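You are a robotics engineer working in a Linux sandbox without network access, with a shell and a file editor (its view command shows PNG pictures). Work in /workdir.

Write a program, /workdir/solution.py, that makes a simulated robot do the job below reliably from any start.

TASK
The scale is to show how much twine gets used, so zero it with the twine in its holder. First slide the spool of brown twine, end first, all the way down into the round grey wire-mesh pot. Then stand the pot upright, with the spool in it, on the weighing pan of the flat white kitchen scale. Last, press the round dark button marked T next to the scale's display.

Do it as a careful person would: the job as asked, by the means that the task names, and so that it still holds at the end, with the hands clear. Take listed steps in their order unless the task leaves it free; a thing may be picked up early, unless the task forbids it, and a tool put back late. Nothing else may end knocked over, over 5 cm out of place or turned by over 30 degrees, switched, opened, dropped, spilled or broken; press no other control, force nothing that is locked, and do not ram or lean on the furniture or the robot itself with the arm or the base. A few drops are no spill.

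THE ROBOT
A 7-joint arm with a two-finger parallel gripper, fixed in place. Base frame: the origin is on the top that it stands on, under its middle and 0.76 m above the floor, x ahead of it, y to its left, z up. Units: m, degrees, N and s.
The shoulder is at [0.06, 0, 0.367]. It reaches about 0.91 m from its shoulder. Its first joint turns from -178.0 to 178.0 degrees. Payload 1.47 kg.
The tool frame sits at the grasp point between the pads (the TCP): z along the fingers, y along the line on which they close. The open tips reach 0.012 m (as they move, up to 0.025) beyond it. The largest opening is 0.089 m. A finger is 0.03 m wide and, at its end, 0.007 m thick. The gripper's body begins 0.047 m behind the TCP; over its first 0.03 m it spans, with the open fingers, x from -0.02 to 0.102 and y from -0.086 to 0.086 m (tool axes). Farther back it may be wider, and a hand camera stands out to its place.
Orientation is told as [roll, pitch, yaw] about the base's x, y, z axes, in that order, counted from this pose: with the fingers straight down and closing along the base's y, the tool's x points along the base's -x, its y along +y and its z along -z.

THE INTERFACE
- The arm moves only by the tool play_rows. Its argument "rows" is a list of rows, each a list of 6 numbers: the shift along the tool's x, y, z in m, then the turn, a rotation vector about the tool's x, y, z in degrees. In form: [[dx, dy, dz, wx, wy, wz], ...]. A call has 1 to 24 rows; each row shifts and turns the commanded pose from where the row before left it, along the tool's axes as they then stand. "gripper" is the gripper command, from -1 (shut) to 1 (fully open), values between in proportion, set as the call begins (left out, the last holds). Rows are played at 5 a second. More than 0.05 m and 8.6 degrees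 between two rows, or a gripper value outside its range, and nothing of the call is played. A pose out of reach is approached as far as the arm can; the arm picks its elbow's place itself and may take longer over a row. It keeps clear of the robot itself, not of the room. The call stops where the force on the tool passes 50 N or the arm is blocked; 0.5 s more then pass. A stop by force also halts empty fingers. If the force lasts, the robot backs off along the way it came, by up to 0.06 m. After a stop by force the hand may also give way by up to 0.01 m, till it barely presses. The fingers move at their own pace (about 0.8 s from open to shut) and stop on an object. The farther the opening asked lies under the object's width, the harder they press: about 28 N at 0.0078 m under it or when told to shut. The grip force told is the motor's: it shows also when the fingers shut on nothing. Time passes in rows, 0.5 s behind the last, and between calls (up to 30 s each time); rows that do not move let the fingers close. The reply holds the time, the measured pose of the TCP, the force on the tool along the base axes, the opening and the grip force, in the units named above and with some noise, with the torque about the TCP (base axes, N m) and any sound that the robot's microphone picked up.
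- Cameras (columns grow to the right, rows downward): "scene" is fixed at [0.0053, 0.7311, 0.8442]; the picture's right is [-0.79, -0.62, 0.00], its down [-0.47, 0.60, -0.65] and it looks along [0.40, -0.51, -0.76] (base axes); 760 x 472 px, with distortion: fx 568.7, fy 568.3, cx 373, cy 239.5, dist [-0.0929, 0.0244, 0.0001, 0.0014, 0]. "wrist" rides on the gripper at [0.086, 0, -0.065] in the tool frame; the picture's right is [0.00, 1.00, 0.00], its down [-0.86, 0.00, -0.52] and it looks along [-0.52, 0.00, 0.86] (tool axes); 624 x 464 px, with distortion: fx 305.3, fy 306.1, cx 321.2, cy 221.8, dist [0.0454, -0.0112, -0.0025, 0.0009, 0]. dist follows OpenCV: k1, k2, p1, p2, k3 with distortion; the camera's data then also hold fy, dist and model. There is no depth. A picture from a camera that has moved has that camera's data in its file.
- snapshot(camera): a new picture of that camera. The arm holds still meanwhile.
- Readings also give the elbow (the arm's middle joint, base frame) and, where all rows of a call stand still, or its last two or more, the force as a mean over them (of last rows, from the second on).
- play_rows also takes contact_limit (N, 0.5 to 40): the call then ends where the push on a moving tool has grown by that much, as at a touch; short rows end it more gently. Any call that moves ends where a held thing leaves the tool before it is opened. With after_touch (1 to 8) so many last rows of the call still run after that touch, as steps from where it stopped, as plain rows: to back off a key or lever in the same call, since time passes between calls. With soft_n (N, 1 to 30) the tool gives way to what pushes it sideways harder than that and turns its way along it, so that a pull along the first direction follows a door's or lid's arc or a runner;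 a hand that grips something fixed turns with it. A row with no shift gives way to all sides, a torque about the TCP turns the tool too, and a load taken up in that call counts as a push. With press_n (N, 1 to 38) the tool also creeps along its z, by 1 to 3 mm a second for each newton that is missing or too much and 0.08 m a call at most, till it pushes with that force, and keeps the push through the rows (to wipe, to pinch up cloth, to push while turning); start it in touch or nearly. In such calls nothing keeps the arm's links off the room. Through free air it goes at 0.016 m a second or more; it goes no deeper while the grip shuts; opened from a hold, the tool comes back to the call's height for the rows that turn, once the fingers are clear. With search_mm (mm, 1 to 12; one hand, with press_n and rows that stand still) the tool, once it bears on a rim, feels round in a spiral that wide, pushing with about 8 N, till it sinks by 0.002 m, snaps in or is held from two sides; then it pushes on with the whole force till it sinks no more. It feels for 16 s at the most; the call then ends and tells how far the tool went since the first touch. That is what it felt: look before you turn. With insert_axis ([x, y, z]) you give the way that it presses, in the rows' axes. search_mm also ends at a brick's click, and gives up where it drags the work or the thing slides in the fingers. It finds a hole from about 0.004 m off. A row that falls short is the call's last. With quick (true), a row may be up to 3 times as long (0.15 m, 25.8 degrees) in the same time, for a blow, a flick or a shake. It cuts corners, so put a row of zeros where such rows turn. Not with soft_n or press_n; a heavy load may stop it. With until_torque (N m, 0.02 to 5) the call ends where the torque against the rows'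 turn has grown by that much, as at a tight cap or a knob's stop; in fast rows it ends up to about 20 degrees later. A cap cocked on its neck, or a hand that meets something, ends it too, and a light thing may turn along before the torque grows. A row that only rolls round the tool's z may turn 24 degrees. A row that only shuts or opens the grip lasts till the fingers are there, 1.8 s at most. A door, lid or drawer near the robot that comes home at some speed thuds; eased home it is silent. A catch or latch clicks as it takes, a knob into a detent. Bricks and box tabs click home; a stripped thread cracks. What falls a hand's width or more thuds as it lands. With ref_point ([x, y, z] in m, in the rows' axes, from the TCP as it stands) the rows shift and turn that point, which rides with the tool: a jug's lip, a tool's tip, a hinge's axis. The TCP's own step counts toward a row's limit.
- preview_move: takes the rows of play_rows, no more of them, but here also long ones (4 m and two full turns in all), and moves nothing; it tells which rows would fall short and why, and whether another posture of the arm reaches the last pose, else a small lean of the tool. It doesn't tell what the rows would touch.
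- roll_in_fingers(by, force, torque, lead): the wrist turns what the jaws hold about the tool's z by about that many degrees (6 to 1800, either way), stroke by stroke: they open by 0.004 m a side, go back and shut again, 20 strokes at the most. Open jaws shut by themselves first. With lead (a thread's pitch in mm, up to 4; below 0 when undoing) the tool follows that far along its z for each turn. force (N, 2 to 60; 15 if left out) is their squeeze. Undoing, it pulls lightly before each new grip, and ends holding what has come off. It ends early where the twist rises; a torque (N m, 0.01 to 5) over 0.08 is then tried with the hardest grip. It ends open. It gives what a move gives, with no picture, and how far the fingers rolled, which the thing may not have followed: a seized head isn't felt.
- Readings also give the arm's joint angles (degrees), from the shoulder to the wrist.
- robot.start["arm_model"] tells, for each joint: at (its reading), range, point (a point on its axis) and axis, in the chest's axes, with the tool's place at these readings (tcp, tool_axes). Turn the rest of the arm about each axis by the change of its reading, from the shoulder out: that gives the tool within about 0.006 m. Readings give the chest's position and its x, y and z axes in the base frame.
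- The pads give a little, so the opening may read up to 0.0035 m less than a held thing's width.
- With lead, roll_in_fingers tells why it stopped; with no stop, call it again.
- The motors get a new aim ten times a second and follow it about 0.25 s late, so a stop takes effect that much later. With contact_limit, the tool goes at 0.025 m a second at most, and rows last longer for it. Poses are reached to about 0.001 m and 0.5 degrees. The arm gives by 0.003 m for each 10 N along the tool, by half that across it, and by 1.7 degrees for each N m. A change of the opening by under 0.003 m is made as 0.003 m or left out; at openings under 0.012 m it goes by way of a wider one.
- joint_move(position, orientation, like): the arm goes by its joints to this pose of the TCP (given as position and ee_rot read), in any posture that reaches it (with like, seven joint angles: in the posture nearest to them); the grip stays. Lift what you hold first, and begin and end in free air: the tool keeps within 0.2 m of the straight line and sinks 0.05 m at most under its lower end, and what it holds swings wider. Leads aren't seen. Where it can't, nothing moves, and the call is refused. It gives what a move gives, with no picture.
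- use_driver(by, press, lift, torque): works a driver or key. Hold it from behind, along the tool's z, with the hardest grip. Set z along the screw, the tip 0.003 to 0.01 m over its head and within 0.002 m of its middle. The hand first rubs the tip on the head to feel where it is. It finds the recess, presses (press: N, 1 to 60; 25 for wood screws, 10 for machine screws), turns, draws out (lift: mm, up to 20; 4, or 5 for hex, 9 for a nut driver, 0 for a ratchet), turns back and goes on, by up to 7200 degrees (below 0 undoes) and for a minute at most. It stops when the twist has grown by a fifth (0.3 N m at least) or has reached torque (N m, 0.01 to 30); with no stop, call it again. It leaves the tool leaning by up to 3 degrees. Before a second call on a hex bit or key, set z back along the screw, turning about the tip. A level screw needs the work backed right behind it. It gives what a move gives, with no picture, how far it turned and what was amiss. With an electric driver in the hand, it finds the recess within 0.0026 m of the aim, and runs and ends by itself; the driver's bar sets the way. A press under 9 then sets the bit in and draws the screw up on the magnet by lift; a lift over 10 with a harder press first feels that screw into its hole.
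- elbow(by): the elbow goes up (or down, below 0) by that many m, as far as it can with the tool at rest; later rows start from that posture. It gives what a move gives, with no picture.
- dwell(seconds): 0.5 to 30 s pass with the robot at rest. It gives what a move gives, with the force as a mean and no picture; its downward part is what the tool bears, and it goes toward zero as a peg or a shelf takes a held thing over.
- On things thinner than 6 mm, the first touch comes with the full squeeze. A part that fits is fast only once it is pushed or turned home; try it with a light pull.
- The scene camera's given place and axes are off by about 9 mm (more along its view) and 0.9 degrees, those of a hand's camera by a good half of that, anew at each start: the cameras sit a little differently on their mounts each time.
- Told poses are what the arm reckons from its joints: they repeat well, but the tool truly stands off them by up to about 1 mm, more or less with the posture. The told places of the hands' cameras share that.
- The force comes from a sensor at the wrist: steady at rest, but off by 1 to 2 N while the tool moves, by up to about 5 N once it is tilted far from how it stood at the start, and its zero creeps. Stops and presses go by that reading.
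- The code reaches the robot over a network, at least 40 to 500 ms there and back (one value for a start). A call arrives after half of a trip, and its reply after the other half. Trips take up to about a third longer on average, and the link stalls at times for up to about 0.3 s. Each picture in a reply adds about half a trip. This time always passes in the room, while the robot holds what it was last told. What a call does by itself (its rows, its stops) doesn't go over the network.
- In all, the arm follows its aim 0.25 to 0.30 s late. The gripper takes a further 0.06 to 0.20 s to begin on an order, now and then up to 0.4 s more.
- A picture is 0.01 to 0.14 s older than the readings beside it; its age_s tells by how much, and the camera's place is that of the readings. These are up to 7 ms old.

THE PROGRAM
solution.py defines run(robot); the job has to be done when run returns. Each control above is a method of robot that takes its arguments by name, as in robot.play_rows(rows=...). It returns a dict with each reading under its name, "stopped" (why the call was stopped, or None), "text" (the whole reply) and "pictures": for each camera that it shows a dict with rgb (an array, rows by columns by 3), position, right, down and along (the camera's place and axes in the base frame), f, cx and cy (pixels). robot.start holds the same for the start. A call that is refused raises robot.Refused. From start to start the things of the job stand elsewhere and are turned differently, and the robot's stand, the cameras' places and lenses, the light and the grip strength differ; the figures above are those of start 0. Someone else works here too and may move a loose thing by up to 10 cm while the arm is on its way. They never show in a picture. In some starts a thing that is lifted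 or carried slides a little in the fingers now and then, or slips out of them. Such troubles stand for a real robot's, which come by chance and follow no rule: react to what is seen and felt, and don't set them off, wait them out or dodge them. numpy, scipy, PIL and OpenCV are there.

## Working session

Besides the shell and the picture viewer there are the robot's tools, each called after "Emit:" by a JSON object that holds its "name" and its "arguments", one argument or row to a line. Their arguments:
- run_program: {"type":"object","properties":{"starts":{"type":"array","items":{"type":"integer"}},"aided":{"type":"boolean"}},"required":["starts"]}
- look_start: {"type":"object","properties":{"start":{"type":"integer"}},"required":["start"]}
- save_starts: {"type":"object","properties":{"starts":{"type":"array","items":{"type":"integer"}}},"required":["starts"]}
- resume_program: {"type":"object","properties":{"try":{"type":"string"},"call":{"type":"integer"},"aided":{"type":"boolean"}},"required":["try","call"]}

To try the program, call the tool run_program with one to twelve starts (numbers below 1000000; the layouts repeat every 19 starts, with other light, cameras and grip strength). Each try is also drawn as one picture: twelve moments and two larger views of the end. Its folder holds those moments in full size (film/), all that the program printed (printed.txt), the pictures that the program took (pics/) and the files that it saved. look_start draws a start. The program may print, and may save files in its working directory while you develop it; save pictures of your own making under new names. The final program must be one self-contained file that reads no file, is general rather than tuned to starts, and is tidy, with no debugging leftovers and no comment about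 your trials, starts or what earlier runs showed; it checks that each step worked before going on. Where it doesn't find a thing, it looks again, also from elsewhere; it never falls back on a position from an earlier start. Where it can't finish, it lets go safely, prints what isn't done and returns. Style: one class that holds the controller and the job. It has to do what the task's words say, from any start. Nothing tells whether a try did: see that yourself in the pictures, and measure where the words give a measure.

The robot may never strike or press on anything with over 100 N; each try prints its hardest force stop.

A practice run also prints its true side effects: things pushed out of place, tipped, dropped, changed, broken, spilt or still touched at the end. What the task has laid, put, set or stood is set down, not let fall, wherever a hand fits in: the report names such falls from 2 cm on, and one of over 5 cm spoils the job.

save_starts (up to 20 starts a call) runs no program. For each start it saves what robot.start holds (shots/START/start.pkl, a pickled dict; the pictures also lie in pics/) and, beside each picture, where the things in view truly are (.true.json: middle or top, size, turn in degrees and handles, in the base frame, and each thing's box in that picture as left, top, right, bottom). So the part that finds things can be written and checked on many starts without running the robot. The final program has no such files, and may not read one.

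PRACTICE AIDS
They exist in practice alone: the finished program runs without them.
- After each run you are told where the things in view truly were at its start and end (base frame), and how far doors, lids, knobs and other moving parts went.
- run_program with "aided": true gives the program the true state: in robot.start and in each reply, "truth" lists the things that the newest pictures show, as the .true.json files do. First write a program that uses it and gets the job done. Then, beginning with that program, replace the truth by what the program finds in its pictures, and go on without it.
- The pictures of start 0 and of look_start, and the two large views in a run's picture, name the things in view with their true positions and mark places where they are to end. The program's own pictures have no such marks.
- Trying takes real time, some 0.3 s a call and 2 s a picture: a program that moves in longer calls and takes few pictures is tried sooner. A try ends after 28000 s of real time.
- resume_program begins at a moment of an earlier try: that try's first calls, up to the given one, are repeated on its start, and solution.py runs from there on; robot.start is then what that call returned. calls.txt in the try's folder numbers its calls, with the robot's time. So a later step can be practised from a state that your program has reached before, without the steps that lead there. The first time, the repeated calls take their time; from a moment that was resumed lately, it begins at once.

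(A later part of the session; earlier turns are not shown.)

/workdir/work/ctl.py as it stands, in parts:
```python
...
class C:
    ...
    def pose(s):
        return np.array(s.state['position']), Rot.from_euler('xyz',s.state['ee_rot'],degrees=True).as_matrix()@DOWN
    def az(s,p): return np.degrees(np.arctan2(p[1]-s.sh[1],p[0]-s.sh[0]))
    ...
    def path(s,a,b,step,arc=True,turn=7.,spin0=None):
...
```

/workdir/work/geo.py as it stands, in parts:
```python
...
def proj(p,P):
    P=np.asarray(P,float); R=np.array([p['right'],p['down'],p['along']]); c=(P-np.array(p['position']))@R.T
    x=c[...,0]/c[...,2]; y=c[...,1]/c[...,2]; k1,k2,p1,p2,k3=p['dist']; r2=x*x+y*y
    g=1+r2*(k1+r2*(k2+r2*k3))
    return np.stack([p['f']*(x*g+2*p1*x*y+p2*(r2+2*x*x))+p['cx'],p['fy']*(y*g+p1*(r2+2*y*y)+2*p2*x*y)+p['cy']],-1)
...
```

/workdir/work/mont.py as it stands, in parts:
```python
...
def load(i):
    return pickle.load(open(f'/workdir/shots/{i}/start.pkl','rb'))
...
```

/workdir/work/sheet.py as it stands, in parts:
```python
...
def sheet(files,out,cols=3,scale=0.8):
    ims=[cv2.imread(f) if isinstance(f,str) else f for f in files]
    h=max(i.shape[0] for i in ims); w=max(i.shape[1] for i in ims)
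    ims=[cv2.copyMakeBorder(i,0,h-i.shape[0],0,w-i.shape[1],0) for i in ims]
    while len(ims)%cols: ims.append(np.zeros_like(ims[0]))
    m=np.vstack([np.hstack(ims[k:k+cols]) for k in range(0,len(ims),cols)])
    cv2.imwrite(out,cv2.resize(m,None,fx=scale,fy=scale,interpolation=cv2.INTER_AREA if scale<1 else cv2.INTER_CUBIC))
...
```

View /workdir/work/c.png

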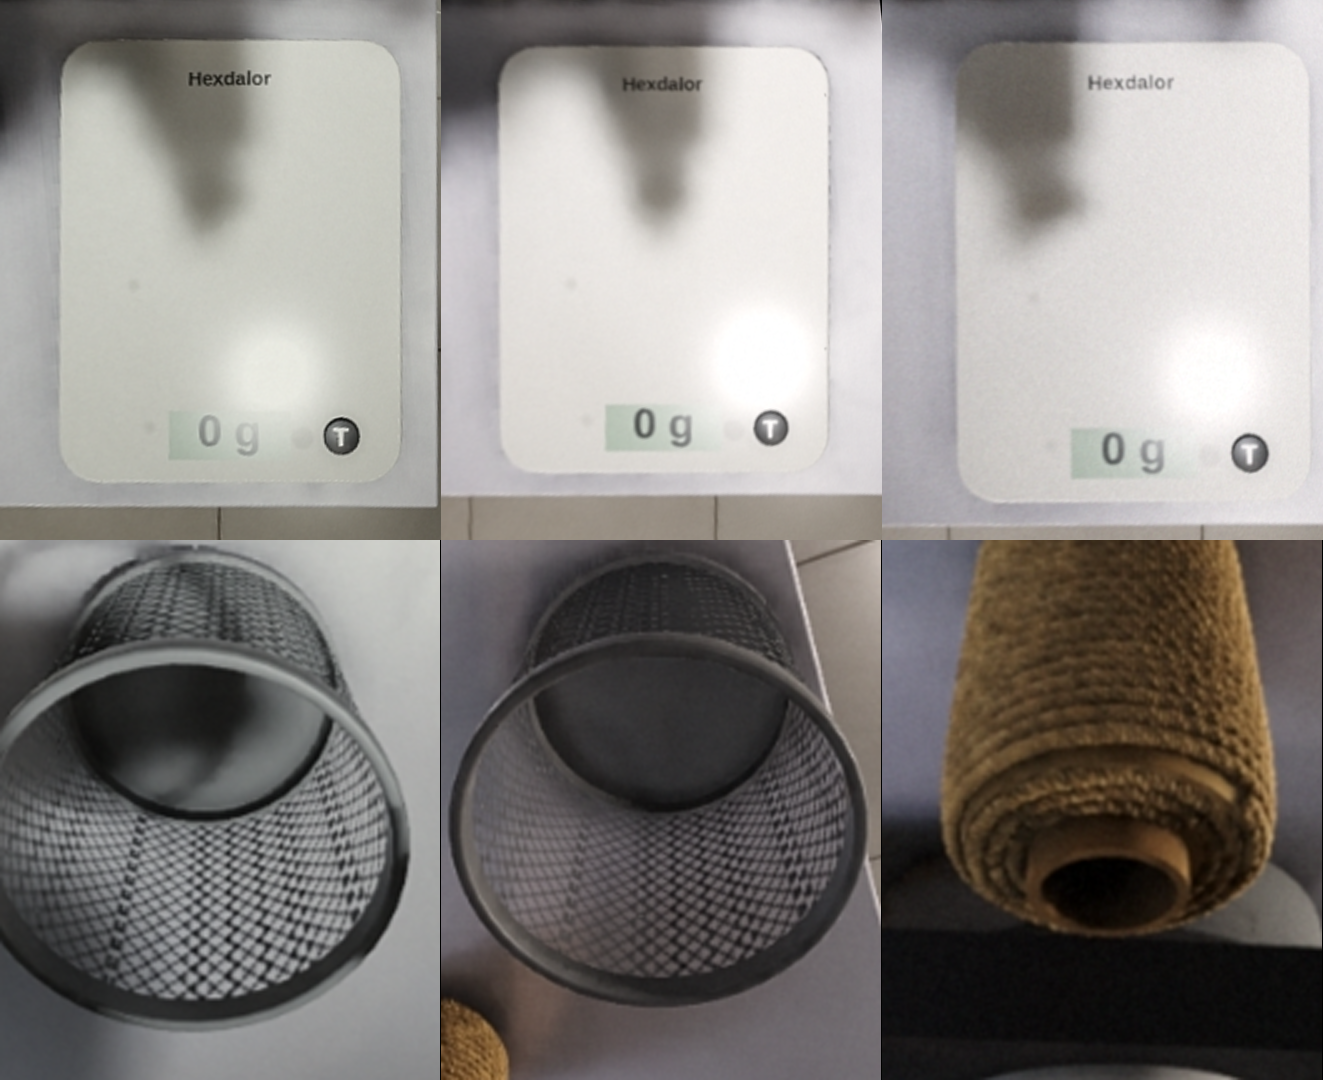

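```bash
cd /workdir; cat > work/data.py <<'E'
import pickle,glob,json,numpy as np,re
def scenes(rng=range(57)):
    for i in rng:
        s=pickle.load(open(f'/workdir/shots/{i}/start.pkl','rb'))
        T={t['name']:t for t in json.load(open(f'/workdir/shots/{i}/pics/000_scene.true.json'))['things']}
        yield dict(id=f's{i}',pic=s['pictures']['scene'],truth=T,cam='scene',tag='',state=s)
def wrists(pat='*',cam='wrist'):
    for f in sorted(glob.glob(f'/workdir/runs/{pat}/log.pkl')):
        for k,e in enumerate(pickle.load(open(f,'rb'))):
            if e['cam']==cam:
                e['id']=f.split('/')[-2].replace('_start','_')+f':{k}'; yield e
E
cat > work/a.py <<'E'
import sys; sys.path.insert(0,'work')
from data import *; from geo import *; from sheet import *
st=[]
for e in list(scenes())+[e for e in wrists('007*') if e['tag'].startswith('spool')]:
    p=e['pic']; im=cv2.GaussianBlur(p['rgb'].astype(np.float32),(0,0),1.0); L=np.log(im+4)
    a=L[...,0]-L[...,1]; b=L[...,1]-L[...,2]; g=im.mean(2); m=g>np.percentile(g,60)
    a0,b0=np.median(a[m]),np.median(b[m])
    c=np.array(e['truth']['cord spool']['centre']); t=np.linspace(0,6.28,20)
    P=np.concatenate([c+np.c_[.02*np.cos(t),.02*np.sin(t),0*t+h] for h in(-.035,.03)]); uv=proj(p,P)
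    M=np.zeros(g.shape,np.uint8); cv2.fillConvexPoly(M,cv2.convexHull(uv.astype(np.int32)),1); M=M>0
    st.append([a0,b0,*np.percentile(a[M]-a0,[20,50,80]),*np.percentile(b[M]-b0,[20,50,80]),*np.percentile(g[M],[20,50])])
np.set_printoptions(precision=2,suppress=True,linewidth=150)
st=np.array(st); print('a0 b0 a20 a50 a80 b20 b50 b80 g20 g50')
for x in (st[:57],st[57:]): print(np.percentile(x,[0,10,50,90,100],axis=0))
E
python3 work/a.py
```

```text
a0 b0 a20 a50 a80 b20 b50 b80 g20 g50
[[ -0.04  -0.06  -0.03   0.2    0.23  -0.05   0.32   0.43  14.86  26.71]
 [ -0.02  -0.04   0.18   0.23   0.26   0.22   0.41   0.44  26.33  35.77]
 [  0.01  -0.01   0.25   0.27   0.3    0.44   0.5    0.54  46.47  67.16]
 [  0.04   0.02   0.29   0.31   0.33   0.53   0.57   0.59  81.17 100.51]
 [  0.11   0.05   0.36   0.39   0.44   0.59   0.61   0.63 102.6  114.03]]
[[ -0.01  -0.05   0.2    0.23   0.28   0.35   0.42   0.47   6.73  20.15]
 [ -0.    -0.04   0.2    0.23   0.28   0.37   0.44   0.49   7.3   28.69]
 [  0.02  -0.01   0.22   0.25   0.31   0.42   0.49   0.53  21.82  47.53]
 [  0.07   0.04   0.25   0.28   0.32   0.47   0.52   0.56  42.11  93.59]
 [  0.07   0.05   0.27   0.29   0.33   0.51   0.54   0.58  60.09 104.95]]
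```

```bash
cd /workdir; cat > work/vis.py <<'E'
from types import SimpleNamespace as Record
import cv2
import numpy as np
from scipy.ndimage import maximum_filter
from scipy.optimize import least_squares, minimize
from scipy.spatial.transform import Rotation

UP = np.array([0.0, 0.0, 1.0])
POT_RADIUS, POT_HEIGHT = 0.040, 0.098
POT_RING = dict(radius=0.0383, offset=0.0465, width=0.0017, height=0.0025)
SPOOL_RADIUS, SPOOL_HEIGHT = 0.0325, 0.112
SPOOL_OUTLINE = [(0.0145, 0.056), (0.024, 0.049), (0.0305, 0.041), (0.032, 0.030)]
SCALE_HALF = np.array([0.085, 0.110]); SCALE_TOP=0.018
BUTTON_AT = np.array([0.055, -0.086]); BUTTON_RADIUS=.009; BUTTON_TOP=.021
DISPLAY_AT = np.array([0.0, -0.086]); DISPLAY_HALF=np.array([.030,.012]); PAN_AT=np.array([0,.018])

class V:
    shoulder=np.array([.06,0,.367])
    @staticmethod
    def unit(v):
        return v / np.maximum(np.linalg.norm(v, axis=-1, keepdims=True), 1e-9)
    @staticmethod
    def turn(axis, degrees):
        return Rotation.from_euler(axis, degrees, degrees=True).as_matrix()
    def frame(self, axis):
        """Axes of an upright thing tipped the short way until its z lies along axis."""
        return Rotation.align_vectors([axis], [UP])[0].as_matrix()
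    @staticmethod
    def ramp(x, low, high):
        return np.clip((x - low) / (high - low), 0, 1)

    def digest(self, shot, mount=np.zeros(6), blur=1.0):
        axes = Rotation.from_matrix(np.array([shot[k] for k in ('right', 'down', 'along')]).T).as_matrix()
        rgb = shot['rgb'].astype(np.float32)
        shade = np.log(rgb.mean(axis=2) + 15)
        soft = cv2.GaussianBlur(shade, (0, 0), 0.7)
        gx, gy = (cv2.Scharr(soft, -1, *d, scale=1 / 32) for d in ((1, 0), (0, 1)))
        tensor = np.dstack([gx * gx - gy * gy, 2 * gx * gy, gx * gx + gy * gy])
        wide = cv2.GaussianBlur(tensor, (0, 0), blur)
        smooth = cv2.GaussianBlur(rgb, (0, 0), 0.9)
        grey = smooth.mean(axis=2)
        chroma = -np.diff(np.log(smooth + 4), axis=2)
        chroma -= np.median(chroma[grey >= np.percentile(grey, 60)], axis=0)
        warmth, off_hue = chroma @ np.float32([0.47, 0.88]), np.abs(chroma @ np.float32([0.88, -0.47]))
        brown = self.ramp(warmth, 0.18, 0.40) * self.ramp(off_hue, 0.22, 0.12)
        return Record(
            origin=np.array(shot['position']) + axes @ mount[:3],
            axes=axes @ Rotation.from_rotvec(mount[3:]).as_matrix(),
            focal=(shot['f'], shot.get('fy', shot['f'])), middle=(shot['cx'], shot['cy']),
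            dist=[float(k) for k in shot.get('dist', [0] * 5)], shade=soft, rgb=shot['rgb'],
            wide_edges=wide[..., :2] / (wide[..., 2:] + 0.012 ** 2),
            fine_edges=tensor[..., :2] / (tensor[..., 2:] + 0.02 ** 2) ** 0.75,
            brown=brown, lit=self.ramp(grey, 8, 28))

    @staticmethod
    def project(view, points):
        c = (np.float32(points) - np.float32(view.origin)) @ np.float32(view.axes)
        depth = np.maximum(c[..., 2], 0.01)
        x, y = np.clip(c[..., 0] / depth, -1.5, 1.5), np.clip(c[..., 1] / depth, -1.5, 1.5)
        k1, k2, p1, p2, k3 = view.dist
        r2 = x * x + y * y
        gain = 1 + r2 * (k1 + r2 * (k2 + r2 * k3)) + 2 * (p1 * y + p2 * x)
        return np.stack([(x * gain + p2 * r2) * float(view.focal[0]) + float(view.middle[0]),
                         (y * gain + p1 * r2) * float(view.focal[1]) + float(view.middle[1])], axis=-1)

    @staticmethod
    def sample(image, pixels):
        grid = pixels.reshape(-1, pixels.shape[-2], 2)
        values = cv2.remap(image, grid, None, cv2.INTER_LINEAR)
        return values.reshape(pixels.shape[:-1] + image.shape[2:])

    def edge_support(self, view, edges, points, tangents):
        pixels = self.project(view, points)
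        d = self.project(view, points + 0.001 * tangents) - pixels
        seen = self.sample(edges, pixels)
        dx, dy = d[..., 0], d[..., 1]
        return (seen[..., 0] * (dy * dy - dx * dx) - 2 * seen[..., 1] * dx * dy) / (dx * dx + dy * dy + 1e-9)

    def table_grid(self, view, height, step):
        """Places in the arm's reach, as a grid at this height, and which of them the picture shows."""
        def lay(low, high, step):
            x, y = np.meshgrid(np.arange(low[0], high[0], step), np.arange(low[1], high[1], step))
            grid = np.float32(np.dstack([x, y, np.full_like(x, height)]))
            u, v = np.moveaxis(self.project(view, grid), -1, 0)
            ray = self.unit(grid - view.origin)
            shown = ((u > 0) & (v > 0) & (u < view.shade.shape[1]) & (v < view.shade.shape[0]) & (ray[..., 2] < -0.3)
                     & (ray@view.axes[:,2]>.3) & (np.hypot(x - self.shoulder[0], y - self.shoulder[1]) < 0.95)
                     & ~((np.abs(x)<.13)&(y>-.12)&(y<.22)))
            return grid, shown
        grid, shown = lay([-1, -1], [1.1, 1], 0.02)
        if not shown.any():
            return grid, shown
        return lay(grid[shown].min(axis=0) - 0.02, grid[shown].max(axis=0) + 0.02, step)

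    @staticmethod
    def peaks(score, count, spread):
        top = (score == maximum_filter(score, spread)) & (score > 0)
        return [tuple(i) for i in np.argwhere(top)[np.argsort(-score[top])[:count]]]

    @staticmethod
    def climb(score, steps, start=None):
        steps=np.array(steps,float)
        best = np.zeros(len(steps)) if start is None else np.array(start)/steps
        for size in (1.0, -0.5):
            simplex = best + np.vstack([np.zeros(len(steps)), size * np.eye(len(steps))])
            found = minimize(lambda x: -score(x * steps), best, method='Nelder-Mead',
                             options=dict(initial_simplex=simplex, xatol=0.02, fatol=np.inf))
            best = found.x
        return best * steps, -found.fun

    # pot
    def pot_rings(self, axis, count):
        angle = np.arange(2 * count) * 2 * np.pi / count
        axes = self.frame(axis)
        out = np.cos(angle)[:, None] * axes[:, 0] + np.sin(angle)[:, None] * axes[:, 1]
        points = POT_RING['radius'] * out + np.repeat([1, -1], count)[:, None] * POT_RING['offset'] * axis
        return np.float32(points), np.float32(np.cross(axis, out)), out

    def pot_match(self, view, centre, axis, fine=False):
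        points, tangents, out = self.pot_rings(axis, 72)
        points = points + centre
        if not fine:
            return self.edge_support(view, view.wide_edges, points, tangents).mean()
        across = self.unit(np.cross(tangents, points - view.origin))
        half = np.hypot(POT_RING['width'] * (across * out).sum(axis=1), POT_RING['height'] * (across @ axis))
        band = points + np.array([1, -1])[:, None, None] * across * half[:, None]
        support=self.edge_support(view, view.fine_edges, band, tangents)
        return np.maximum(support,0)[:,:72].mean()+.5*np.maximum(support,0)[:,72:].mean()

    def pot_guesses(self, view, axis, height, step, count=4):
        grid, shown = self.table_grid(view, height, step)
        points, tangents, _ = self.pot_rings(axis, 24)
        score = np.zeros(shown.shape)
        parts = np.array_split(grid[shown], shown.sum() // 4000 + 1)
        score[shown] = np.concatenate([self.edge_support(view, view.wide_edges, part[:, None] + points, tangents).mean(axis=1) for part in parts])
        return [(score[i], grid[i].astype(float), axis) for i in self.peaks(score, count, 9)]

    def find_pot(self, view, fine=True):
        out=[]
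        for s,c,a in self.pot_guesses(view, UP, POT_HEIGHT/2, .003):
            ray=self.unit(c-view.origin); B=np.c_[np.eye(3)[:,:2],ray]
            d,s2=self.climb(lambda d:self.pot_match(view,c+B@d,a)-(d[2]/.1)**2,[.002,.002,.005])
            out.append((s2,c+B@d,B))
        out.sort(key=lambda o:-o[0]); s2,c,B=out[0]
        if fine:
            d,s3=self.climb(lambda d:self.pot_match(view,c+B@d,UP,True),[.001,.001,.003]); c=c+B@d
        return c,s2,out[1][0],(s3 if fine else 0)

    # spool
    def spool_outline(self, view, centre, axis):
        angle = np.arange(24) * 2 * np.pi / 24
        ring = np.c_[np.cos(angle), np.sin(angle), 0 * angle] @ self.frame(axis).T
        points = [centre + radius * ring + end * offset * axis for radius, offset in SPOOL_OUTLINE for end in (1, -1)]
        return cv2.convexHull(self.project(view, np.concatenate(points)))[:, 0]

    @staticmethod
    def sum_inside(running, outline):
        """Sum of an image over a convex outline, from the image's running sums along its rows."""
        a, b = outline, np.roll(outline, 1, axis=0)
        rows = np.arange(max(np.ceil(a[:, 1].min()), 0), min(a[:, 1].max(), len(running) - 1))
        if not len(rows):
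            return 0.0
        share = (rows[:, None] - a[:, 1]) / (b[:, 1] - a[:, 1] + 1e-9)
        x = np.ma.array(a[:, 0] + share * (b[:, 0] - a[:, 0]), mask=(share < 0) | (share > 1))
        ...

    def silhouette(self, view, outline, pad=0):
        """Soft mask of a convex outline and the part of the picture that it covers."""
        size = np.array(view.shade.shape[::-1])
        low = np.clip(np.floor(outline.min(axis=0)) - pad - 1, 0, size - 1).astype(int)
        high = np.clip(np.ceil(outline.max(axis=0)) + pad + 2, low + 1, size).astype(int)
        mask = np.zeros((high - low)[::-1], np.uint8)
        cv2.fillConvexPoly(mask, np.int32((outline - low) * 16), 255, cv2.LINE_AA, 4)
        return mask / np.float32(255), np.s_[low[1]:high[1], low[0]:high[0]]

    def spool_match(self, view, centre, axis):
        mask, part = self.silhouette(view, self.spool_outline(view, centre, axis))
        return float((mask * (2 * view.brown[part] - 1) * view.lit[part]).sum())

    def spool_quality(self, view, centre, axis):
        outline = self.spool_outline(view, centre, axis)
        area = cv2.contourArea(outline)
        pad = int(0.15 * np.sqrt(area)) + 1
        mask, part = self.silhouette(view, outline, pad)
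        around = cv2.dilate(mask, cv2.getStructuringElement(cv2.MORPH_ELLIPSE, (2 * pad + 1,) * 2)) - mask
        brown, lit = view.brown[part] * view.lit[part], view.lit[part]
        inside = (mask * brown).sum() / max((mask * lit).sum(), 0.6 * area, 1)
        return inside - (around * brown).sum() / max(around.sum(), 1)

    def resting(self, xy, tip):
        """Centre and axis of the spool on the table, tipped over by a level vector in radians."""
        axis = Rotation.from_rotvec([-tip[1], tip[0], 0]).apply(UP)
        axis*=1 if axis[2]>=0 else -1
        side = np.hypot(*axis[:2])
        return np.array([*xy, max(0.0145 * side + 0.056 * axis[2], SPOOL_RADIUS * side + 0.050 * axis[2])]), axis

    def find_spool(self, view):
        grid, shown = self.table_grid(view, 0.045, 0.004)
        brown = np.float32(self.sample(view.brown * view.lit, self.project(view, grid)) * shown)
        blobs = cv2.GaussianBlur(brown, (0, 0), 5) - cv2.GaussianBlur(brown, (0, 0), 14) - 0.08
        tips = [(0, 0)] + [np.pi / 2 * np.array([np.cos(a), np.sin(a)]) for a in np.arange(6) * np.pi / 6]
        found = []
        for i in self.peaks(blobs * shown, 4, 11):
            fits=[]
            xy,s=self.climb(lambda q: self.spool_match(view, *self.resting(q, (0,0))), [.006,.006], grid[i][:2])
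            fits.append((s,np.r_[xy,0,0]))
            tip=max(tips[1:],key=lambda t:self.spool_match(view,*self.resting(grid[i][:2],t)))
            for q0 in (np.r_[xy,0,0],np.r_[grid[i][:2],tip]):
                q,s=self.climb(lambda q: self.spool_match(view, *self.resting(q[:2], q[2:])), [.006,.006,.2,.2], q0)
                fits.append((s,q))
            s,q=max(fits,key=lambda f:f[0]); c,a=self.resting(q[:2],q[2:]); cu,_=self.resting(xy,(0,0))
            found.append((max(self.spool_quality(view,c,a),self.spool_quality(view,cu,UP)),c,a,cu,fits[0][0]/max(s,1)))
        return sorted(found,key=lambda f:-f[0])

    # scale
    @staticmethod
    def box_edges(middle, half, corner, count):
        along = np.linspace(-1, 1, count)[:, None]
        points, tangents = [], []
        for run, side in (([1, 0], [0, 1]), ([1, 0], [0, -1]), ([0, 1], [1, 0]), ([0, 1], [-1, 0])):
            points.append(middle + half * side + along * (half - corner) * run)
            tangents.append(np.tile(run, (count, 1)))
        return np.concatenate(points), np.concatenate(tangents)

    def on_scale(self, scale, xy, height=SCALE_TOP):
        xy = np.asarray(xy) - BUTTON_AT
        flat = np.concatenate([xy, np.full(xy.shape[:-1] + (1,), height)], axis=-1)
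        return flat @ self.turn('z', scale[2]).T + [scale[0], scale[1], 0]

    def scale_match(self, view, scale, edges):
        angle = np.arange(32) * np.pi / 16
        ring = np.c_[np.cos(angle), np.sin(angle)]
        parts = [(*self.box_edges(0, SCALE_HALF, 0.02, 24), SCALE_TOP),
                 (*self.box_edges(DISPLAY_AT, DISPLAY_HALF, 0.003, 8), SCALE_TOP),
                 (BUTTON_AT + BUTTON_RADIUS * ring, ring[:, ::-1] * [-1, 1], BUTTON_TOP - 0.001)]
        axes = self.turn('z', scale[2])[:, :2]
        return np.array([self.edge_support(view, edges, self.on_scale(scale, points, height), tangents @ axes.T).mean()
                         for points, tangents, height in parts])

    def find_scale(self, view):
        step = 0.002
        grid, shown = self.table_grid(view, BUTTON_TOP, step)
        shade = self.sample(view.shade, self.project(view, grid))
        radius = step * np.hypot(*np.mgrid[-10:11, -10:11])
        disc, ring = np.float32(radius < BUTTON_RADIUS), np.float32(np.abs(radius - 0.015) < 0.003)
        inner, outer, square = (cv2.filter2D(image, -1, k / k.sum()) for image, k in ((shade, disc), (shade, ring), (shade ** 2, ring)))
        spots = (outer - inner - 2 * np.sqrt(np.abs(square - outer ** 2))) * shown
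        W=np.array([.5,.25,.25]); found=[]
        for i in self.peaks(spots, 8, 9):
            trials = [np.array([*grid[i][:2], yaw],float) for yaw in np.arange(0, 360, 2)]
            start = max(trials, key=lambda s: W @ self.scale_match(view, s, view.wide_edges))
            scale, score = self.climb(lambda s: W @ self.scale_match(view, s, view.wide_edges), [0.001, 0.001, 1], start)
            found.append((score, scale, spots[i], self.scale_match(view, scale, view.wide_edges)))
        return sorted(found,key=lambda f:-f[0])
E
cat > work/a.py <<'E'
import sys,time; sys.path.insert(0,'work')
from data import *; from vis import *
np.set_printoptions(precision=2,suppress=True,linewidth=170)
v=V(); rows=[]
for e in scenes():
    t=time.time(); w=v.digest(e['pic']); T=e['truth']
    c,s,s2,_=v.find_pot(w,False); ep=np.linalg.norm((c-T['pen pot']['centre'])[:2])*1e3
    f=v.find_spool(w); es=np.linalg.norm((f[0][3]-T['cord spool']['centre'])[:2])*1e3
    g=v.find_scale(w) or [(0,np.zeros(3),0,np.zeros(3))]; eb=np.linalg.norm(g[0][1][:2]-T['kitchen scale tare button']['centre'][:2])*1e3; ey=(g[0][1][2]-T['kitchen scale pan']['yaw']+180)%360-180
    r=[ep,s,s2,es,f[0][0],f[1][0] if len(f)>1 else 0,f[0][4],eb,abs(ey),g[0][0],g[1][0] if len(g)>1 else 0,g[0][2],time.time()-t]; rows.append(r)
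    if ep>35 or es>35 or eb>45 or abs(ey)>5 or s-s2<.08: print(e['id'],np.array(r))
print('pot err,score,2nd | spool err,q,2nd,ratio | btn err,yaw,score,2nd,spot | t'); print(np.percentile(rows,[0,10,50,90,100],axis=0))
E
time python3 work/a.py
```

```text
s3 [ 10.62   0.75   0.47   9.58   0.93   0.48   0.97 597.   110.56   0.4    0.37   0.73   4.34]
s4 [  8.82   0.83   0.45   9.61   0.89   0.45   0.96 635.8    4.34   0.4    0.37   0.56   3.87]
s6 [37.03  0.75  0.6  47.29  0.89  0.87  0.92 23.65  1.84  0.82  0.41  1.05  3.81]
s31 [38.9   0.86  0.46 31.55  0.91  0.55  0.97 20.08  1.21  0.77  0.48  0.77  4.99]
s39 [40.5   0.85  0.49 41.33  0.9   0.48  0.95 36.59  0.31  0.75  0.41  0.7   4.39]
s52 [  4.42   0.81   0.49   3.44   0.92   0.4    0.98 713.58  82.89   0.42   0.33   1.     3.5 ]
s56 [37.42  0.59  0.47 23.82  0.92  0.54  1.   36.53  0.14  0.67  0.37  0.63  3.52]
pot err,score,2nd | spool err,q,2nd,ratio | btn err,yaw,score,2nd,spot | t
[[  3.14   0.59   0.39   1.39   0.76   0.     0.92   3.17   0.     0.4    0.31   0.39   2.69]
 [  4.93   0.73   0.43   4.54   0.89   0.     0.95   6.65   0.14   0.67   0.34   0.55   3.15]
 [ 13.58   0.79   0.5   13.87   0.92   0.5    0.98  15.96   0.47   0.82   0.39   0.73   3.75]
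 [ 25.86   0.86   0.56  26.44   0.94   0.66   0.99  31.19   1.14   0.87   0.44   1.01   4.59]
 [ 40.5    0.9    0.6   47.29   0.95   0.93   1.   713.58 110.56   0.89   0.48   1.07   5.91]]
real	3m40.217s
user	3m31.781s
sys	0m2.615s
```

```bash
cd /workdir; cat > work/a.py <<'E'
import sys,time; sys.path.insert(0,'work')
from data import *; from vis import *; from sheet import *
np.set_printoptions(precision=2,suppress=True,linewidth=170)
v=V(); crops=[]
def crop(e,w,P,label):
    uv=v.project(w,np.array([P]))[0]; c=cv2.resize(cv2.getRectSubPix(e['pic']['rgb'][:,:,::-1].copy(),(80,80),tuple(map(float,uv))),(240,240),interpolation=cv2.INTER_CUBIC); cv2.putText(c,label,(3,15),0,.5,(0,0,255),1); crops.append(c)
for e in scenes([3,4,52]):
    w=v.digest(e['pic']); crop(e,w,e['truth']['kitchen scale tare button']['centre'],e['id'])
for e in scenes():
    w=v.digest(e['pic']); f=v.find_spool(w)
    for x in f[1:]:
        if x[0]>.62 and np.linalg.norm(x[1]-f[0][1])>.03: crop(e,w,x[1],f"{e['id']} {x[0]:.2f} az {x[2][2]:.1f} r{x[4]:.2f}")
sheet(crops[:12],'work/c.png',6,1)
E
time python3 work/a.py
```

```text
real	0m41.191s
user	0m40.697s
sys	0m0.429s
```

View /workdir/work/c.png

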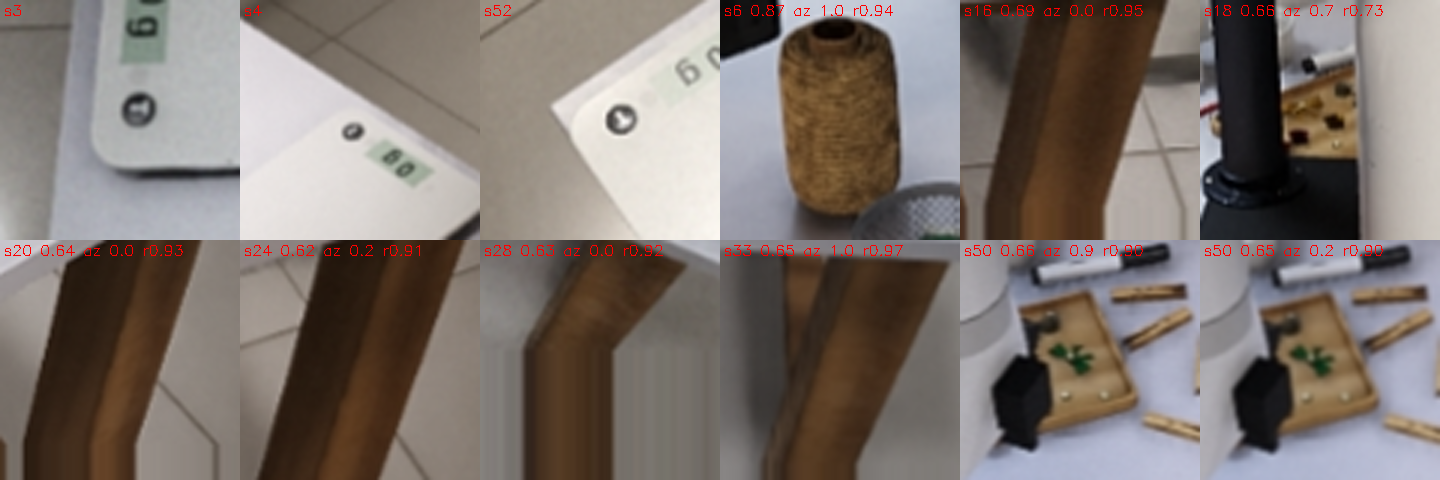

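```bash
cd /workdir; sed -i 's/self.peaks(spots, 8, 9)/self.peaks(spots, 24, 9)/; s/np.arange(0, 360, 2)\]/np.arange(0, 360, 3)]/' work/vis.py; cat > work/a.py <<'E'
import sys,time; sys.path.insert(0,'work')
from data import *; from vis import *; from sheet import *
np.set_printoptions(precision=2,suppress=True,linewidth=170)
v=V()
for e in scenes([3,4,52]):
    w=v.digest(e['pic']); g=v.find_scale(w); print(e['id'],g[0][0],g[0][1],g[0][2],sorted([round(float(x[2]),2) for x in g])[::-3])
def calib(shots,cs):
    V0=[v.digest(s) for s in shots]; m=[w.axes.T@(c-w.origin) for w,c in zip(V0,cs)]
    def res(x):
        out=[x[:3]/.005,x[3:6]/.009]
        for w,mm in zip(V0,m):
            seen=Rotation.from_rotvec(x[3:6]).apply(mm)+x[:3]; d=seen-w.axes.T@(np.r_[x[6:],.049]-w.origin); r=v.unit(mm); a=d@r
            out+= [(d-a*r)/.0005,[a/.0015]]
        return np.concatenate(out)
    f=least_squares(res,np.r_[np.zeros(6),cs[0][:2]]); return f.x,f.fun
for n in (0,2,3,5,10,18):
    L=list(wrists(f'007_start{n}')); cs=[]
    for e in L[:3]:
        w=v.digest(e['pic'],blur=2); c,s,s2,s3=v.find_pot(w); cs.append(c); print(e['id'],(c-e['truth']['pen pot']['centre'])*1e3,np.array([s,s2,s3]),end=' | ')
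    x,r=calib([e['pic'] for e in L[:3]],cs); print('\n  mount',x[:3]*1e3,np.degrees(x[3:6]),'pot',(x[6:]-L[0]['truth']['pen pot']['centre'][:2])*1e3,'res',np.abs(r[6:]).max().round(2))
    e=L[3]; w=v.digest(e['pic'],x[:6],2); c,s,s2,s3=v.find_pot(w); print('  near',(c-e['truth']['pen pot']['centre'])*1e3,np.array([s,s2,s3]),end=' ')
    e=L[4]; w=v.digest(e['pic'],x[:6],2); g=v.find_scale(w); print('scale',(g[0][1][:2]-e['truth']['kitchen scale tare button']['centre'][:2])*1e3,round(g[0][1][2],1),g[0][3],round(g[0][0],2),round(g[1][0],2))
    for e in L[5:7]:
        w=v.digest(e['pic'],x[:6],2); f=v.find_spool(w); print('  spool',(f[0][3]-e['truth']['cord spool']['centre'])[:2]*1e3,'tilt',np.degrees(np.arccos(f[0][2][2])).round(1),np.array([f[0][0],f[0][4],f[1][0] if len(f)>1 else 0]),end='')
    print()
E
time python3 work/a.py
```

```text
s3 0.9138931930065155 [  0.44  -0.55 315.58] 0.5701628 [0.73, 0.66, 0.61, 0.57, 0.45, 0.15, 0.09, 0.04]
s4 0.7480283379554749 [ 0.89 -0.07  0.27] 0.45081508 [0.87, 0.67, 0.54, 0.44, 0.38, 0.37, 0.31, 0.28]
s52 0.6114427670836449 [ 0.65  0.54 46.64] 0.48653665 [1.0, 0.7, 0.58, 0.49, 0.36, 0.25, 0.1, 0.06]
007_0:0 [-2.7   5.23  8.31] [0.86 0.44 0.43] | 007_0:1 [4.53 3.64 7.85] [0.87 0.34 0.38] | 007_0:2 [-5.92 -1.93  5.04] [0.89 0.41 0.62] | 
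  mount [ 4.4  -0.52  7.47] [-0.05  0.21  0.04] pot [ 0.01 -0.75] res 1.26
  near [-0.38  0.88  5.08] [0.85 0.34 0.4 ] scale [-0.35 -1.92] 45.1 [0.71 0.29 0.9 ] 0.65 0.3
  spool [-0.37 -3.31] tilt 1.2 [0.96 0.99 0.  ]  spool [-1.17 -2.56] tilt 1.8 [0.96 0.99 0.  ]
007_2:0 [ 3.57 -0.44 16.64] [0.83 0.55 0.4 ] | 007_2:1 [-1.09  3.67 11.45] [0.78 0.38 0.26] | 007_2:2 [ 1.26  2.57 14.46] [0.88 0.59 0.57] | 
  mount [-1.69 -4.95 12.69] [ 0.24  0.02 -0.  ] pot [0.94 2.55] res 3.29
  near [ 0.64  0.99 -1.92] [0.65 0.36 0.29] scale [ 1.15 -0.29] -0.2 [0.77 0.41 0.91] 0.71 0.4
  spool [1.16 0.01] tilt 0.1 [0.97 1.   0.  ]  spool [ 1.23 -0.34] tilt 1.7 [0.97 0.99 0.  ]
007_3:0 [1.72 0.56 0.95] [0.9  0.37 0.39] | 007_3:1 [-0.96 -2.26 -1.8 ] [0.89 0.39 0.38] | 007_3:2 [-0.17  1.4  -1.28] [0.92 0.44 0.53] | 
  mount [ 1.6   0.98 -0.18] [-0.08  0.05  0.04] pot [-1.08  0.06] res 1.74
  near [-1.24  0.1  -1.12] [0.86 0.35 0.35] scale [-0.53  1.94] 315.6 [0.74 0.68 0.9 ] 0.77 0.41
  spool [-2.61  0.21] tilt 1.4 [0.96 0.99 0.06]  spool [-2.57  0.05] tilt 0.5 [0.97 1.   0.  ]
007_5:0 [-5.29 -0.25 -1.97] [0.87 0.45 0.41] | 007_5:1 [0.61 6.85 8.3 ] [0.89 0.39 0.31] | 007_5:2 [-0.49 -5.91  1.76] [0.9  0.41 0.51] | 
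  mount [ 4.66 -3.87  0.84] [0.15 0.2  0.04] pot [1.85 0.75] res 3.84
  near [-1.4  -6.87 -7.7 ] [0.72 0.47 0.29] scale [-1.25  1.56] 44.8 [0.52 0.4  0.9 ] 0.59 0.43
  spool [ 0.5  -0.91] tilt 3.8 [0.94 0.96 0.  ]  spool [ 0.89 -0.67] tilt 4.2 [0.92 0.98 0.  ]
007_10:0 [14.01 -0.64 17.67] [0.86 0.28 0.37] | 007_10:1 [  3.62 -13.61  16.72] [0.86 0.32 0.4 ] | 007_10:2 [ 4.98 12.83 17.69] [0.87 0.24 0.46] | 
  mount [-0.29  3.56 20.85] [-0.39 -0.02 -0.  ] pot [-0.45 -0.14] res 0.65
  near [ 2.64 -0.85  8.51] [0.88 0.26 0.3 ] scale [-0.69  0.3 ] 0.6 [0.6  0.38 0.91] 0.62 0.34
  spool [-1.74 -2.1 ] tilt 0.4 [0.96 1.   0.  ]  spool [-0.83 -1.47] tilt 2.2 [0.97 0.99 0.  ]
007_18:0 [10.44  0.62 12.42] [0.82 0.38 0.35] | 007_18:1 [ 5.74 -7.75  8.63] [0.7  0.38 0.3 ] | 007_18:2 [ 3.42  9.01 12.34] [0.84 0.4  0.42] | 
  mount [-4.   -1.72 12.7 ] [-0.05 -0.2  -0.05] pot [ 2.17 -0.42] res 1.42
  near [-9.85  7.73 -3.73] [0.78 0.41 0.27] scale [-1.33  1.44] 45.5 [0.62 0.54 0.92] 0.67 0.38
  spool [-1.21  0.11] tilt 0.6 [0.96 1.   0.29]  spool [-1.04  0.16] tilt 0.9 [0.95 1.   0.  ]
real	0m46.390s
user	0m46.358s
sys	0m0.343s
```

```bash
cd /workdir; cat > work/a.py <<'E'
import sys,time; sys.path.insert(0,'work')
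from data import *; from vis import *; from sheet import *
np.set_printoptions(precision=2,suppress=True,linewidth=170)
v=V()
ang=np.arange(120)*2*np.pi/120; out=np.c_[np.cos(ang),np.sin(ang),0*ang]; tan=np.cross(UP,out)
def band(w,c,R,z,a,b):
    P=np.r_[c[:2],z]+R*out; ac=v.unit(np.cross(tan,P-w.origin)); ac*=np.sign((ac*out).sum(1))[:,None]
    h=np.hypot(a*(ac*out).sum(1),b*ac[:,2]); return P+np.array([1,-1])[:,None,None]*ac*h[:,None],P,ac
def mounted(w,m):
    return Record(**{**w.__dict__,'origin':w.origin+w.axes@m[:3],'axes':w.axes@Rotation.from_rotvec(m[3:]).as_matrix()})
D={}
for n in (0,2,3,5,10,18):
    L=list(wrists(f'007_start{n}')); D[n]=[(v.digest(e['pic'],blur=2),np.array(e['truth']['pen pot']['centre'])) for e in L[:4] if e['truth']['pen pot']['centre']==L[0]['truth']['pen pot']['centre']]
    D[n]=[(w,c,v.digest(L[4]['pic'],blur=2),L[4]['truth']) for w,c in D[n]]
def sc(n,m,g,fine=True):
    s=0
    for w,c,_,_ in D[n]:
        w=mounted(w,m[:6]); c=c+np.r_[m[6:8],0]
        for k,wt in ((0,1),(4,.5)):
            B,P,_=band(w,c,*g[k:k+4])
            s+=wt*(np.maximum(v.edge_support(w,w.fine_edges,B,tan),0).mean() if fine else v.edge_support(w,w.wide_edges,P,tan).mean())
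    return s/len(D[n])-.002*((m[:3]/.005)**2).sum()-.002*((m[3:6]/.009)**2).sum()-.004*((m[6:]/.0007)**2).sum()
g=np.array([.039,.0955,.0017,.0025,.038,.0025,.0012,.002]); M={}
init={0:[4.4,-.5,0],2:[-1.7,-5,4],3:[1.6,1,-5],5:[4.7,-3.9,-4],10:[-.3,3.6,13],18:[-4,-1.7,6]}
st=[.002]*3+[.004]*3+[.0005]*2
for n in D: M[n]=v.climb(lambda m:sc(n,m,g,False),st,np.r_[np.array(init[n])/1e3,0,0,0,0,0])[0]
for it in range(4):
    g,s=v.climb(lambda g:sum(sc(n,M[n],g) for n in D),[.0005,.001,.0003,.0004]*2,g); print(g*1e3,s)
    for n in D: M[n],s=v.climb(lambda m:sc(n,m,g),np.array(st)/2,M[n])
for n in D: print(n,M[n][:3]*1e3,np.degrees(M[n][3:6]),M[n][6:]*1e3,round(sc(n,M[n],g),2))
crops=[]
for n,k in ((0,0),(0,3),(2,1),(5,1),(10,0),(18,1)):
    w,c,_,_=D[n][k]; w=mounted(w,M[n][:6]); c=c+np.r_[M[n][6:8],0]; uv0=v.project(w,np.array([c+[0,0,.02]]))[0].round(); S=2.4 if k==3 else 3.6; h=int(240/S)
    im=cv2.warpAffine(w.rgb[:,:,::-1].copy(),np.array([[S,0,240-S*uv0[0]],[0,S,240-S*uv0[1]]]),(480,480),flags=cv2.INTER_CUBIC)
    for j in (0,4):
        for p in v.project(w,band(w,c,*g[j:j+4])[0].reshape(-1,3))[::3]: cv2.circle(im,tuple(((p-uv0)*S+240).round().astype(int)),1,(0,0,255) if j==0 else (0,255,0),-1)
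    crops.append(im)
sheet(crops,'work/c.png',3,1)
E
time python3 work/a.py
```

```text
[39.83 93.85  0.    0.01 38.32  8.59  0.   -0.04] 2.7348723685217307
[39.87 93.89 -0.   -0.   38.41  8.18  0.01  0.04] 3.072099011970598
[39.91 93.88  0.   -0.01 38.46  7.96  0.    0.04] 3.079754647497994
[39.94 93.86 -0.01 -0.   38.49  7.9  -0.    0.01] 3.0836592629396735
0 [ 4.61 -2.93  6.02] [-0.42  0.24  0.41] [-0.31 -0.08] 0.53
2 [ 0.89 -3.98 14.63] [ 0.33 -0.36 -0.27] [-0.21  0.56] 0.5
3 [0.33 0.54 0.91] [0.22 0.23 0.13] [-0.23  0.01] 0.62
5 [ 3.93 -3.21 -1.7 ] [ 0.16  0.25 -0.05] [ 0.92 -0.03] 0.52
10 [-0.56  3.33 22.91] [-0.24  0.01 -0.03] [-0.52 -0.06] 0.5
18 [-2.23 -3.52  7.27] [-0.51 -0.66 -0.1 ] [0.98 0.71] 0.42
real	0m39.384s
user	0m38.232s
sys	0m0.680s
```

View /workdir/work/c.png

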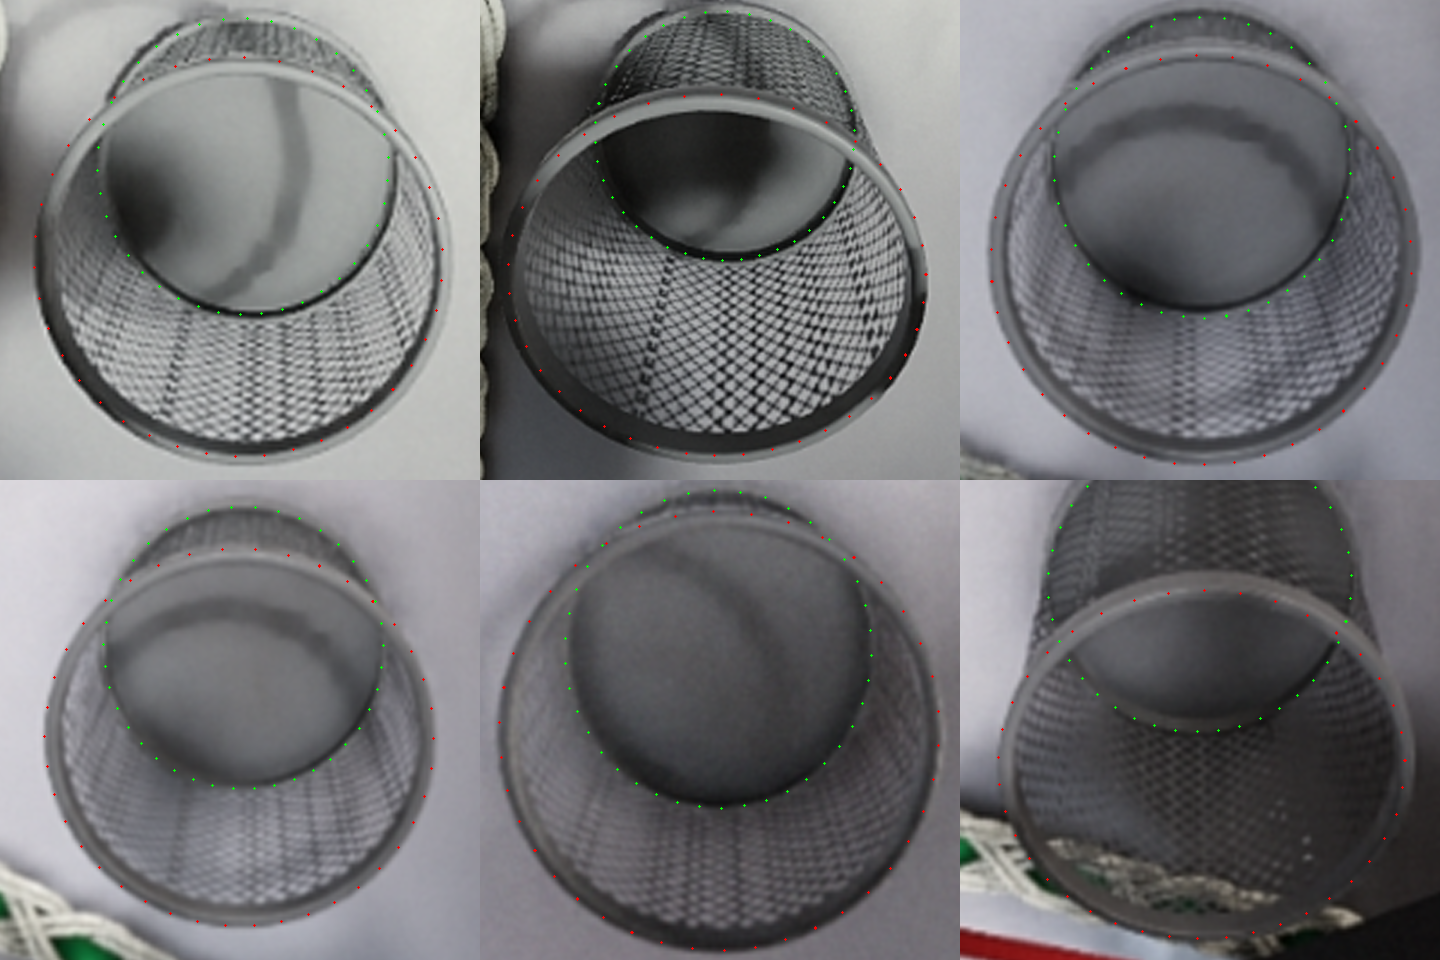

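```bash
cd /workdir; cat > work/a.py <<'E'
import sys,time; sys.path.insert(0,'work')
from data import *; from vis import *; from sheet import *
np.set_printoptions(precision=2,suppress=True,linewidth=170)
v=V()
ang=np.arange(120)*2*np.pi/120; out=np.c_[np.cos(ang),np.sin(ang),0*ang]; tan=np.cross(UP,out)
def band(w,c,R,z,a,b):
    P=np.r_[c[:2],z]+R*out; ac=v.unit(np.cross(tan,P-w.origin)); ac*=np.sign((ac*out).sum(1))[:,None]
    h=a*np.abs((ac*out).sum(1))+b*np.abs(ac[:,2]); return P+np.array([1,-1])[:,None,None]*ac*h[:,None],P,ac
def mounted(w,m):
    return Record(**{**w.__dict__,'origin':w.origin+w.axes@m[:3],'axes':w.axes@Rotation.from_rotvec(m[3:6]).as_matrix()})
D={};S={}
for n in (0,2,3,5,10,18):
    L=list(wrists(f'007_start{n}')); D[n]=[(v.digest(e['pic'],blur=2),np.array(e['truth']['pen pot']['centre'])) for e in L[:4] if e['truth']['pen pot']['centre']==L[0]['truth']['pen pot']['centre']]
    T=L[4]['truth']; S[n]=(v.digest(L[4]['pic'],blur=2),np.r_[T['kitchen scale tare button']['centre'][:2],T['kitchen scale pan']['yaw']])
def sc(n,m,g,fine=True):
    s=0
    for w,c in D[n]:
        w=mounted(w,m); c=c+np.r_[m[6:8],0]; B,P,_=band(w,c,*g)
        s+=np.maximum(v.edge_support(w,w.fine_edges,B,tan),0).mean() if fine else v.edge_support(w,w.wide_edges,P,tan).mean()
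    w=mounted(S[n][0],m); s+=2*np.array([.7,0,.3])@v.scale_match(w,S[n][1]+np.r_[m[8:10],0],w.fine_edges if fine else w.wide_edges)
    return s/len(D[n])-.001*((m[:3]/.006)**2).sum()-.002*((m[3:6]/.009)**2).sum()-.004*((m[6:]/.0007)**2).sum()
g=np.array([.0389,.0952,.0011,.0028]); M={}
init={0:[4.4,-.5,0],2:[-1.7,-5,8],3:[1.6,1,-5],5:[4.7,-3.9,-4],10:[-.3,3.6,15],18:[-4,-1.7,6]}
st=[.002]*3+[.004]*3+[.0005]*4
for n in D:
    M[n]=np.r_[np.array(init[n])/1e3,np.zeros(7)]
    for f in (False,False,True,True): M[n]=v.climb(lambda m:sc(n,m,g,f),np.array(st)/(1+f),M[n])[0]
for it in range(2):
    g,s=v.climb(lambda g:sum(sc(n,M[n],g) for n in D),[.0003,.0005,.0002,.0003],g); print(g*1e3,s)
    for n in D: M[n],s=v.climb(lambda m:sc(n,m,g),np.array(st)/2,M[n])
for n in D: print(n,M[n][:3]*1e3,np.degrees(M[n][3:6]),M[n][6:]*1e3,round(sc(n,M[n],g),2))
pickle.dump(M,open('work/mounts.pkl','wb'))
# where thin circles find support, over radius and height
ims=[]
for z0 in (.086,-.004):
  for sector in ('near','far'):
    A=np.zeros((37,25))
    for n in D:
        for w,c in D[n]:
            w=mounted(w,M[n]); c=c+np.r_[M[n][6:8],0]; toward=v.unit((w.origin-c)*[1,1,0]); k=(out@toward>0)==(sector=='near')
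            for i in range(37):
                P=np.r_[c[:2],z0+i*.0005]+(.032+np.arange(25)*.0005)[:,None,None]*out[k]
                A[i]+=v.edge_support(w,w.fine_edges,P,tan[k]).mean(1)
    A/=sum(map(len,D.values())); i,j=np.unravel_index(A.argmax(),A.shape); print(z0,sector,'max',A.max().round(2),'z',z0+i*.0005,'r',.032+j*.0005)
    ims.append(cv2.applyColorMap(cv2.resize(np.uint8(np.clip(A[::-1]*500,0,255)),None,fx=10,fy=10,interpolation=0),cv2.COLORMAP_JET))
sheet(ims,'work/c.png',4,1)
E
time python3 work/a.py
```

```text
[39.07 95.43  1.12  3.1 ] 2.8568801966548443
[39.17 95.5   1.16  3.28] 2.916903551598523
0 [ 6.61 -0.51  2.4 ] [-0.02 -0.34 -0.06] [-0.27 -0.33  0.56 -0.53] 0.5
2 [ 0.4  -2.86 10.48] [ 0.11 -0.23 -0.44] [-0.2  -0.26  0.21 -0.63] 0.53
3 [ 0.65  3.05 -5.43] [0.29 0.08 0.44] [-0.26  0.1  -0.22 -0.27] 0.5
5 [  5.13  -1.57 -10.69] [-0.04 -0.09  0.17] [ 0.53  0.1   0.49 -0.27] 0.52
10 [-0.3   6.6  17.23] [ 0.03 -0.16  0.19] [-0.71 -0.05 -0.23 -0.21] 0.42
18 [-5.18  1.08  4.04] [-0.1 -0.2  0.3] [ 1.04  0.46  0.25 -0.13] 0.46
0.086 near max 0.32 z 0.09899999999999999 r 0.0405
0.086 far max 0.41 z 0.09849999999999999 r 0.0405
-0.004 near max 0.25 z 0.011 r 0.039
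-0.004 far max 0.37 z 0.01 r 0.039
real	0m31.186s
user	0m30.929s
sys	0m0.297s
```

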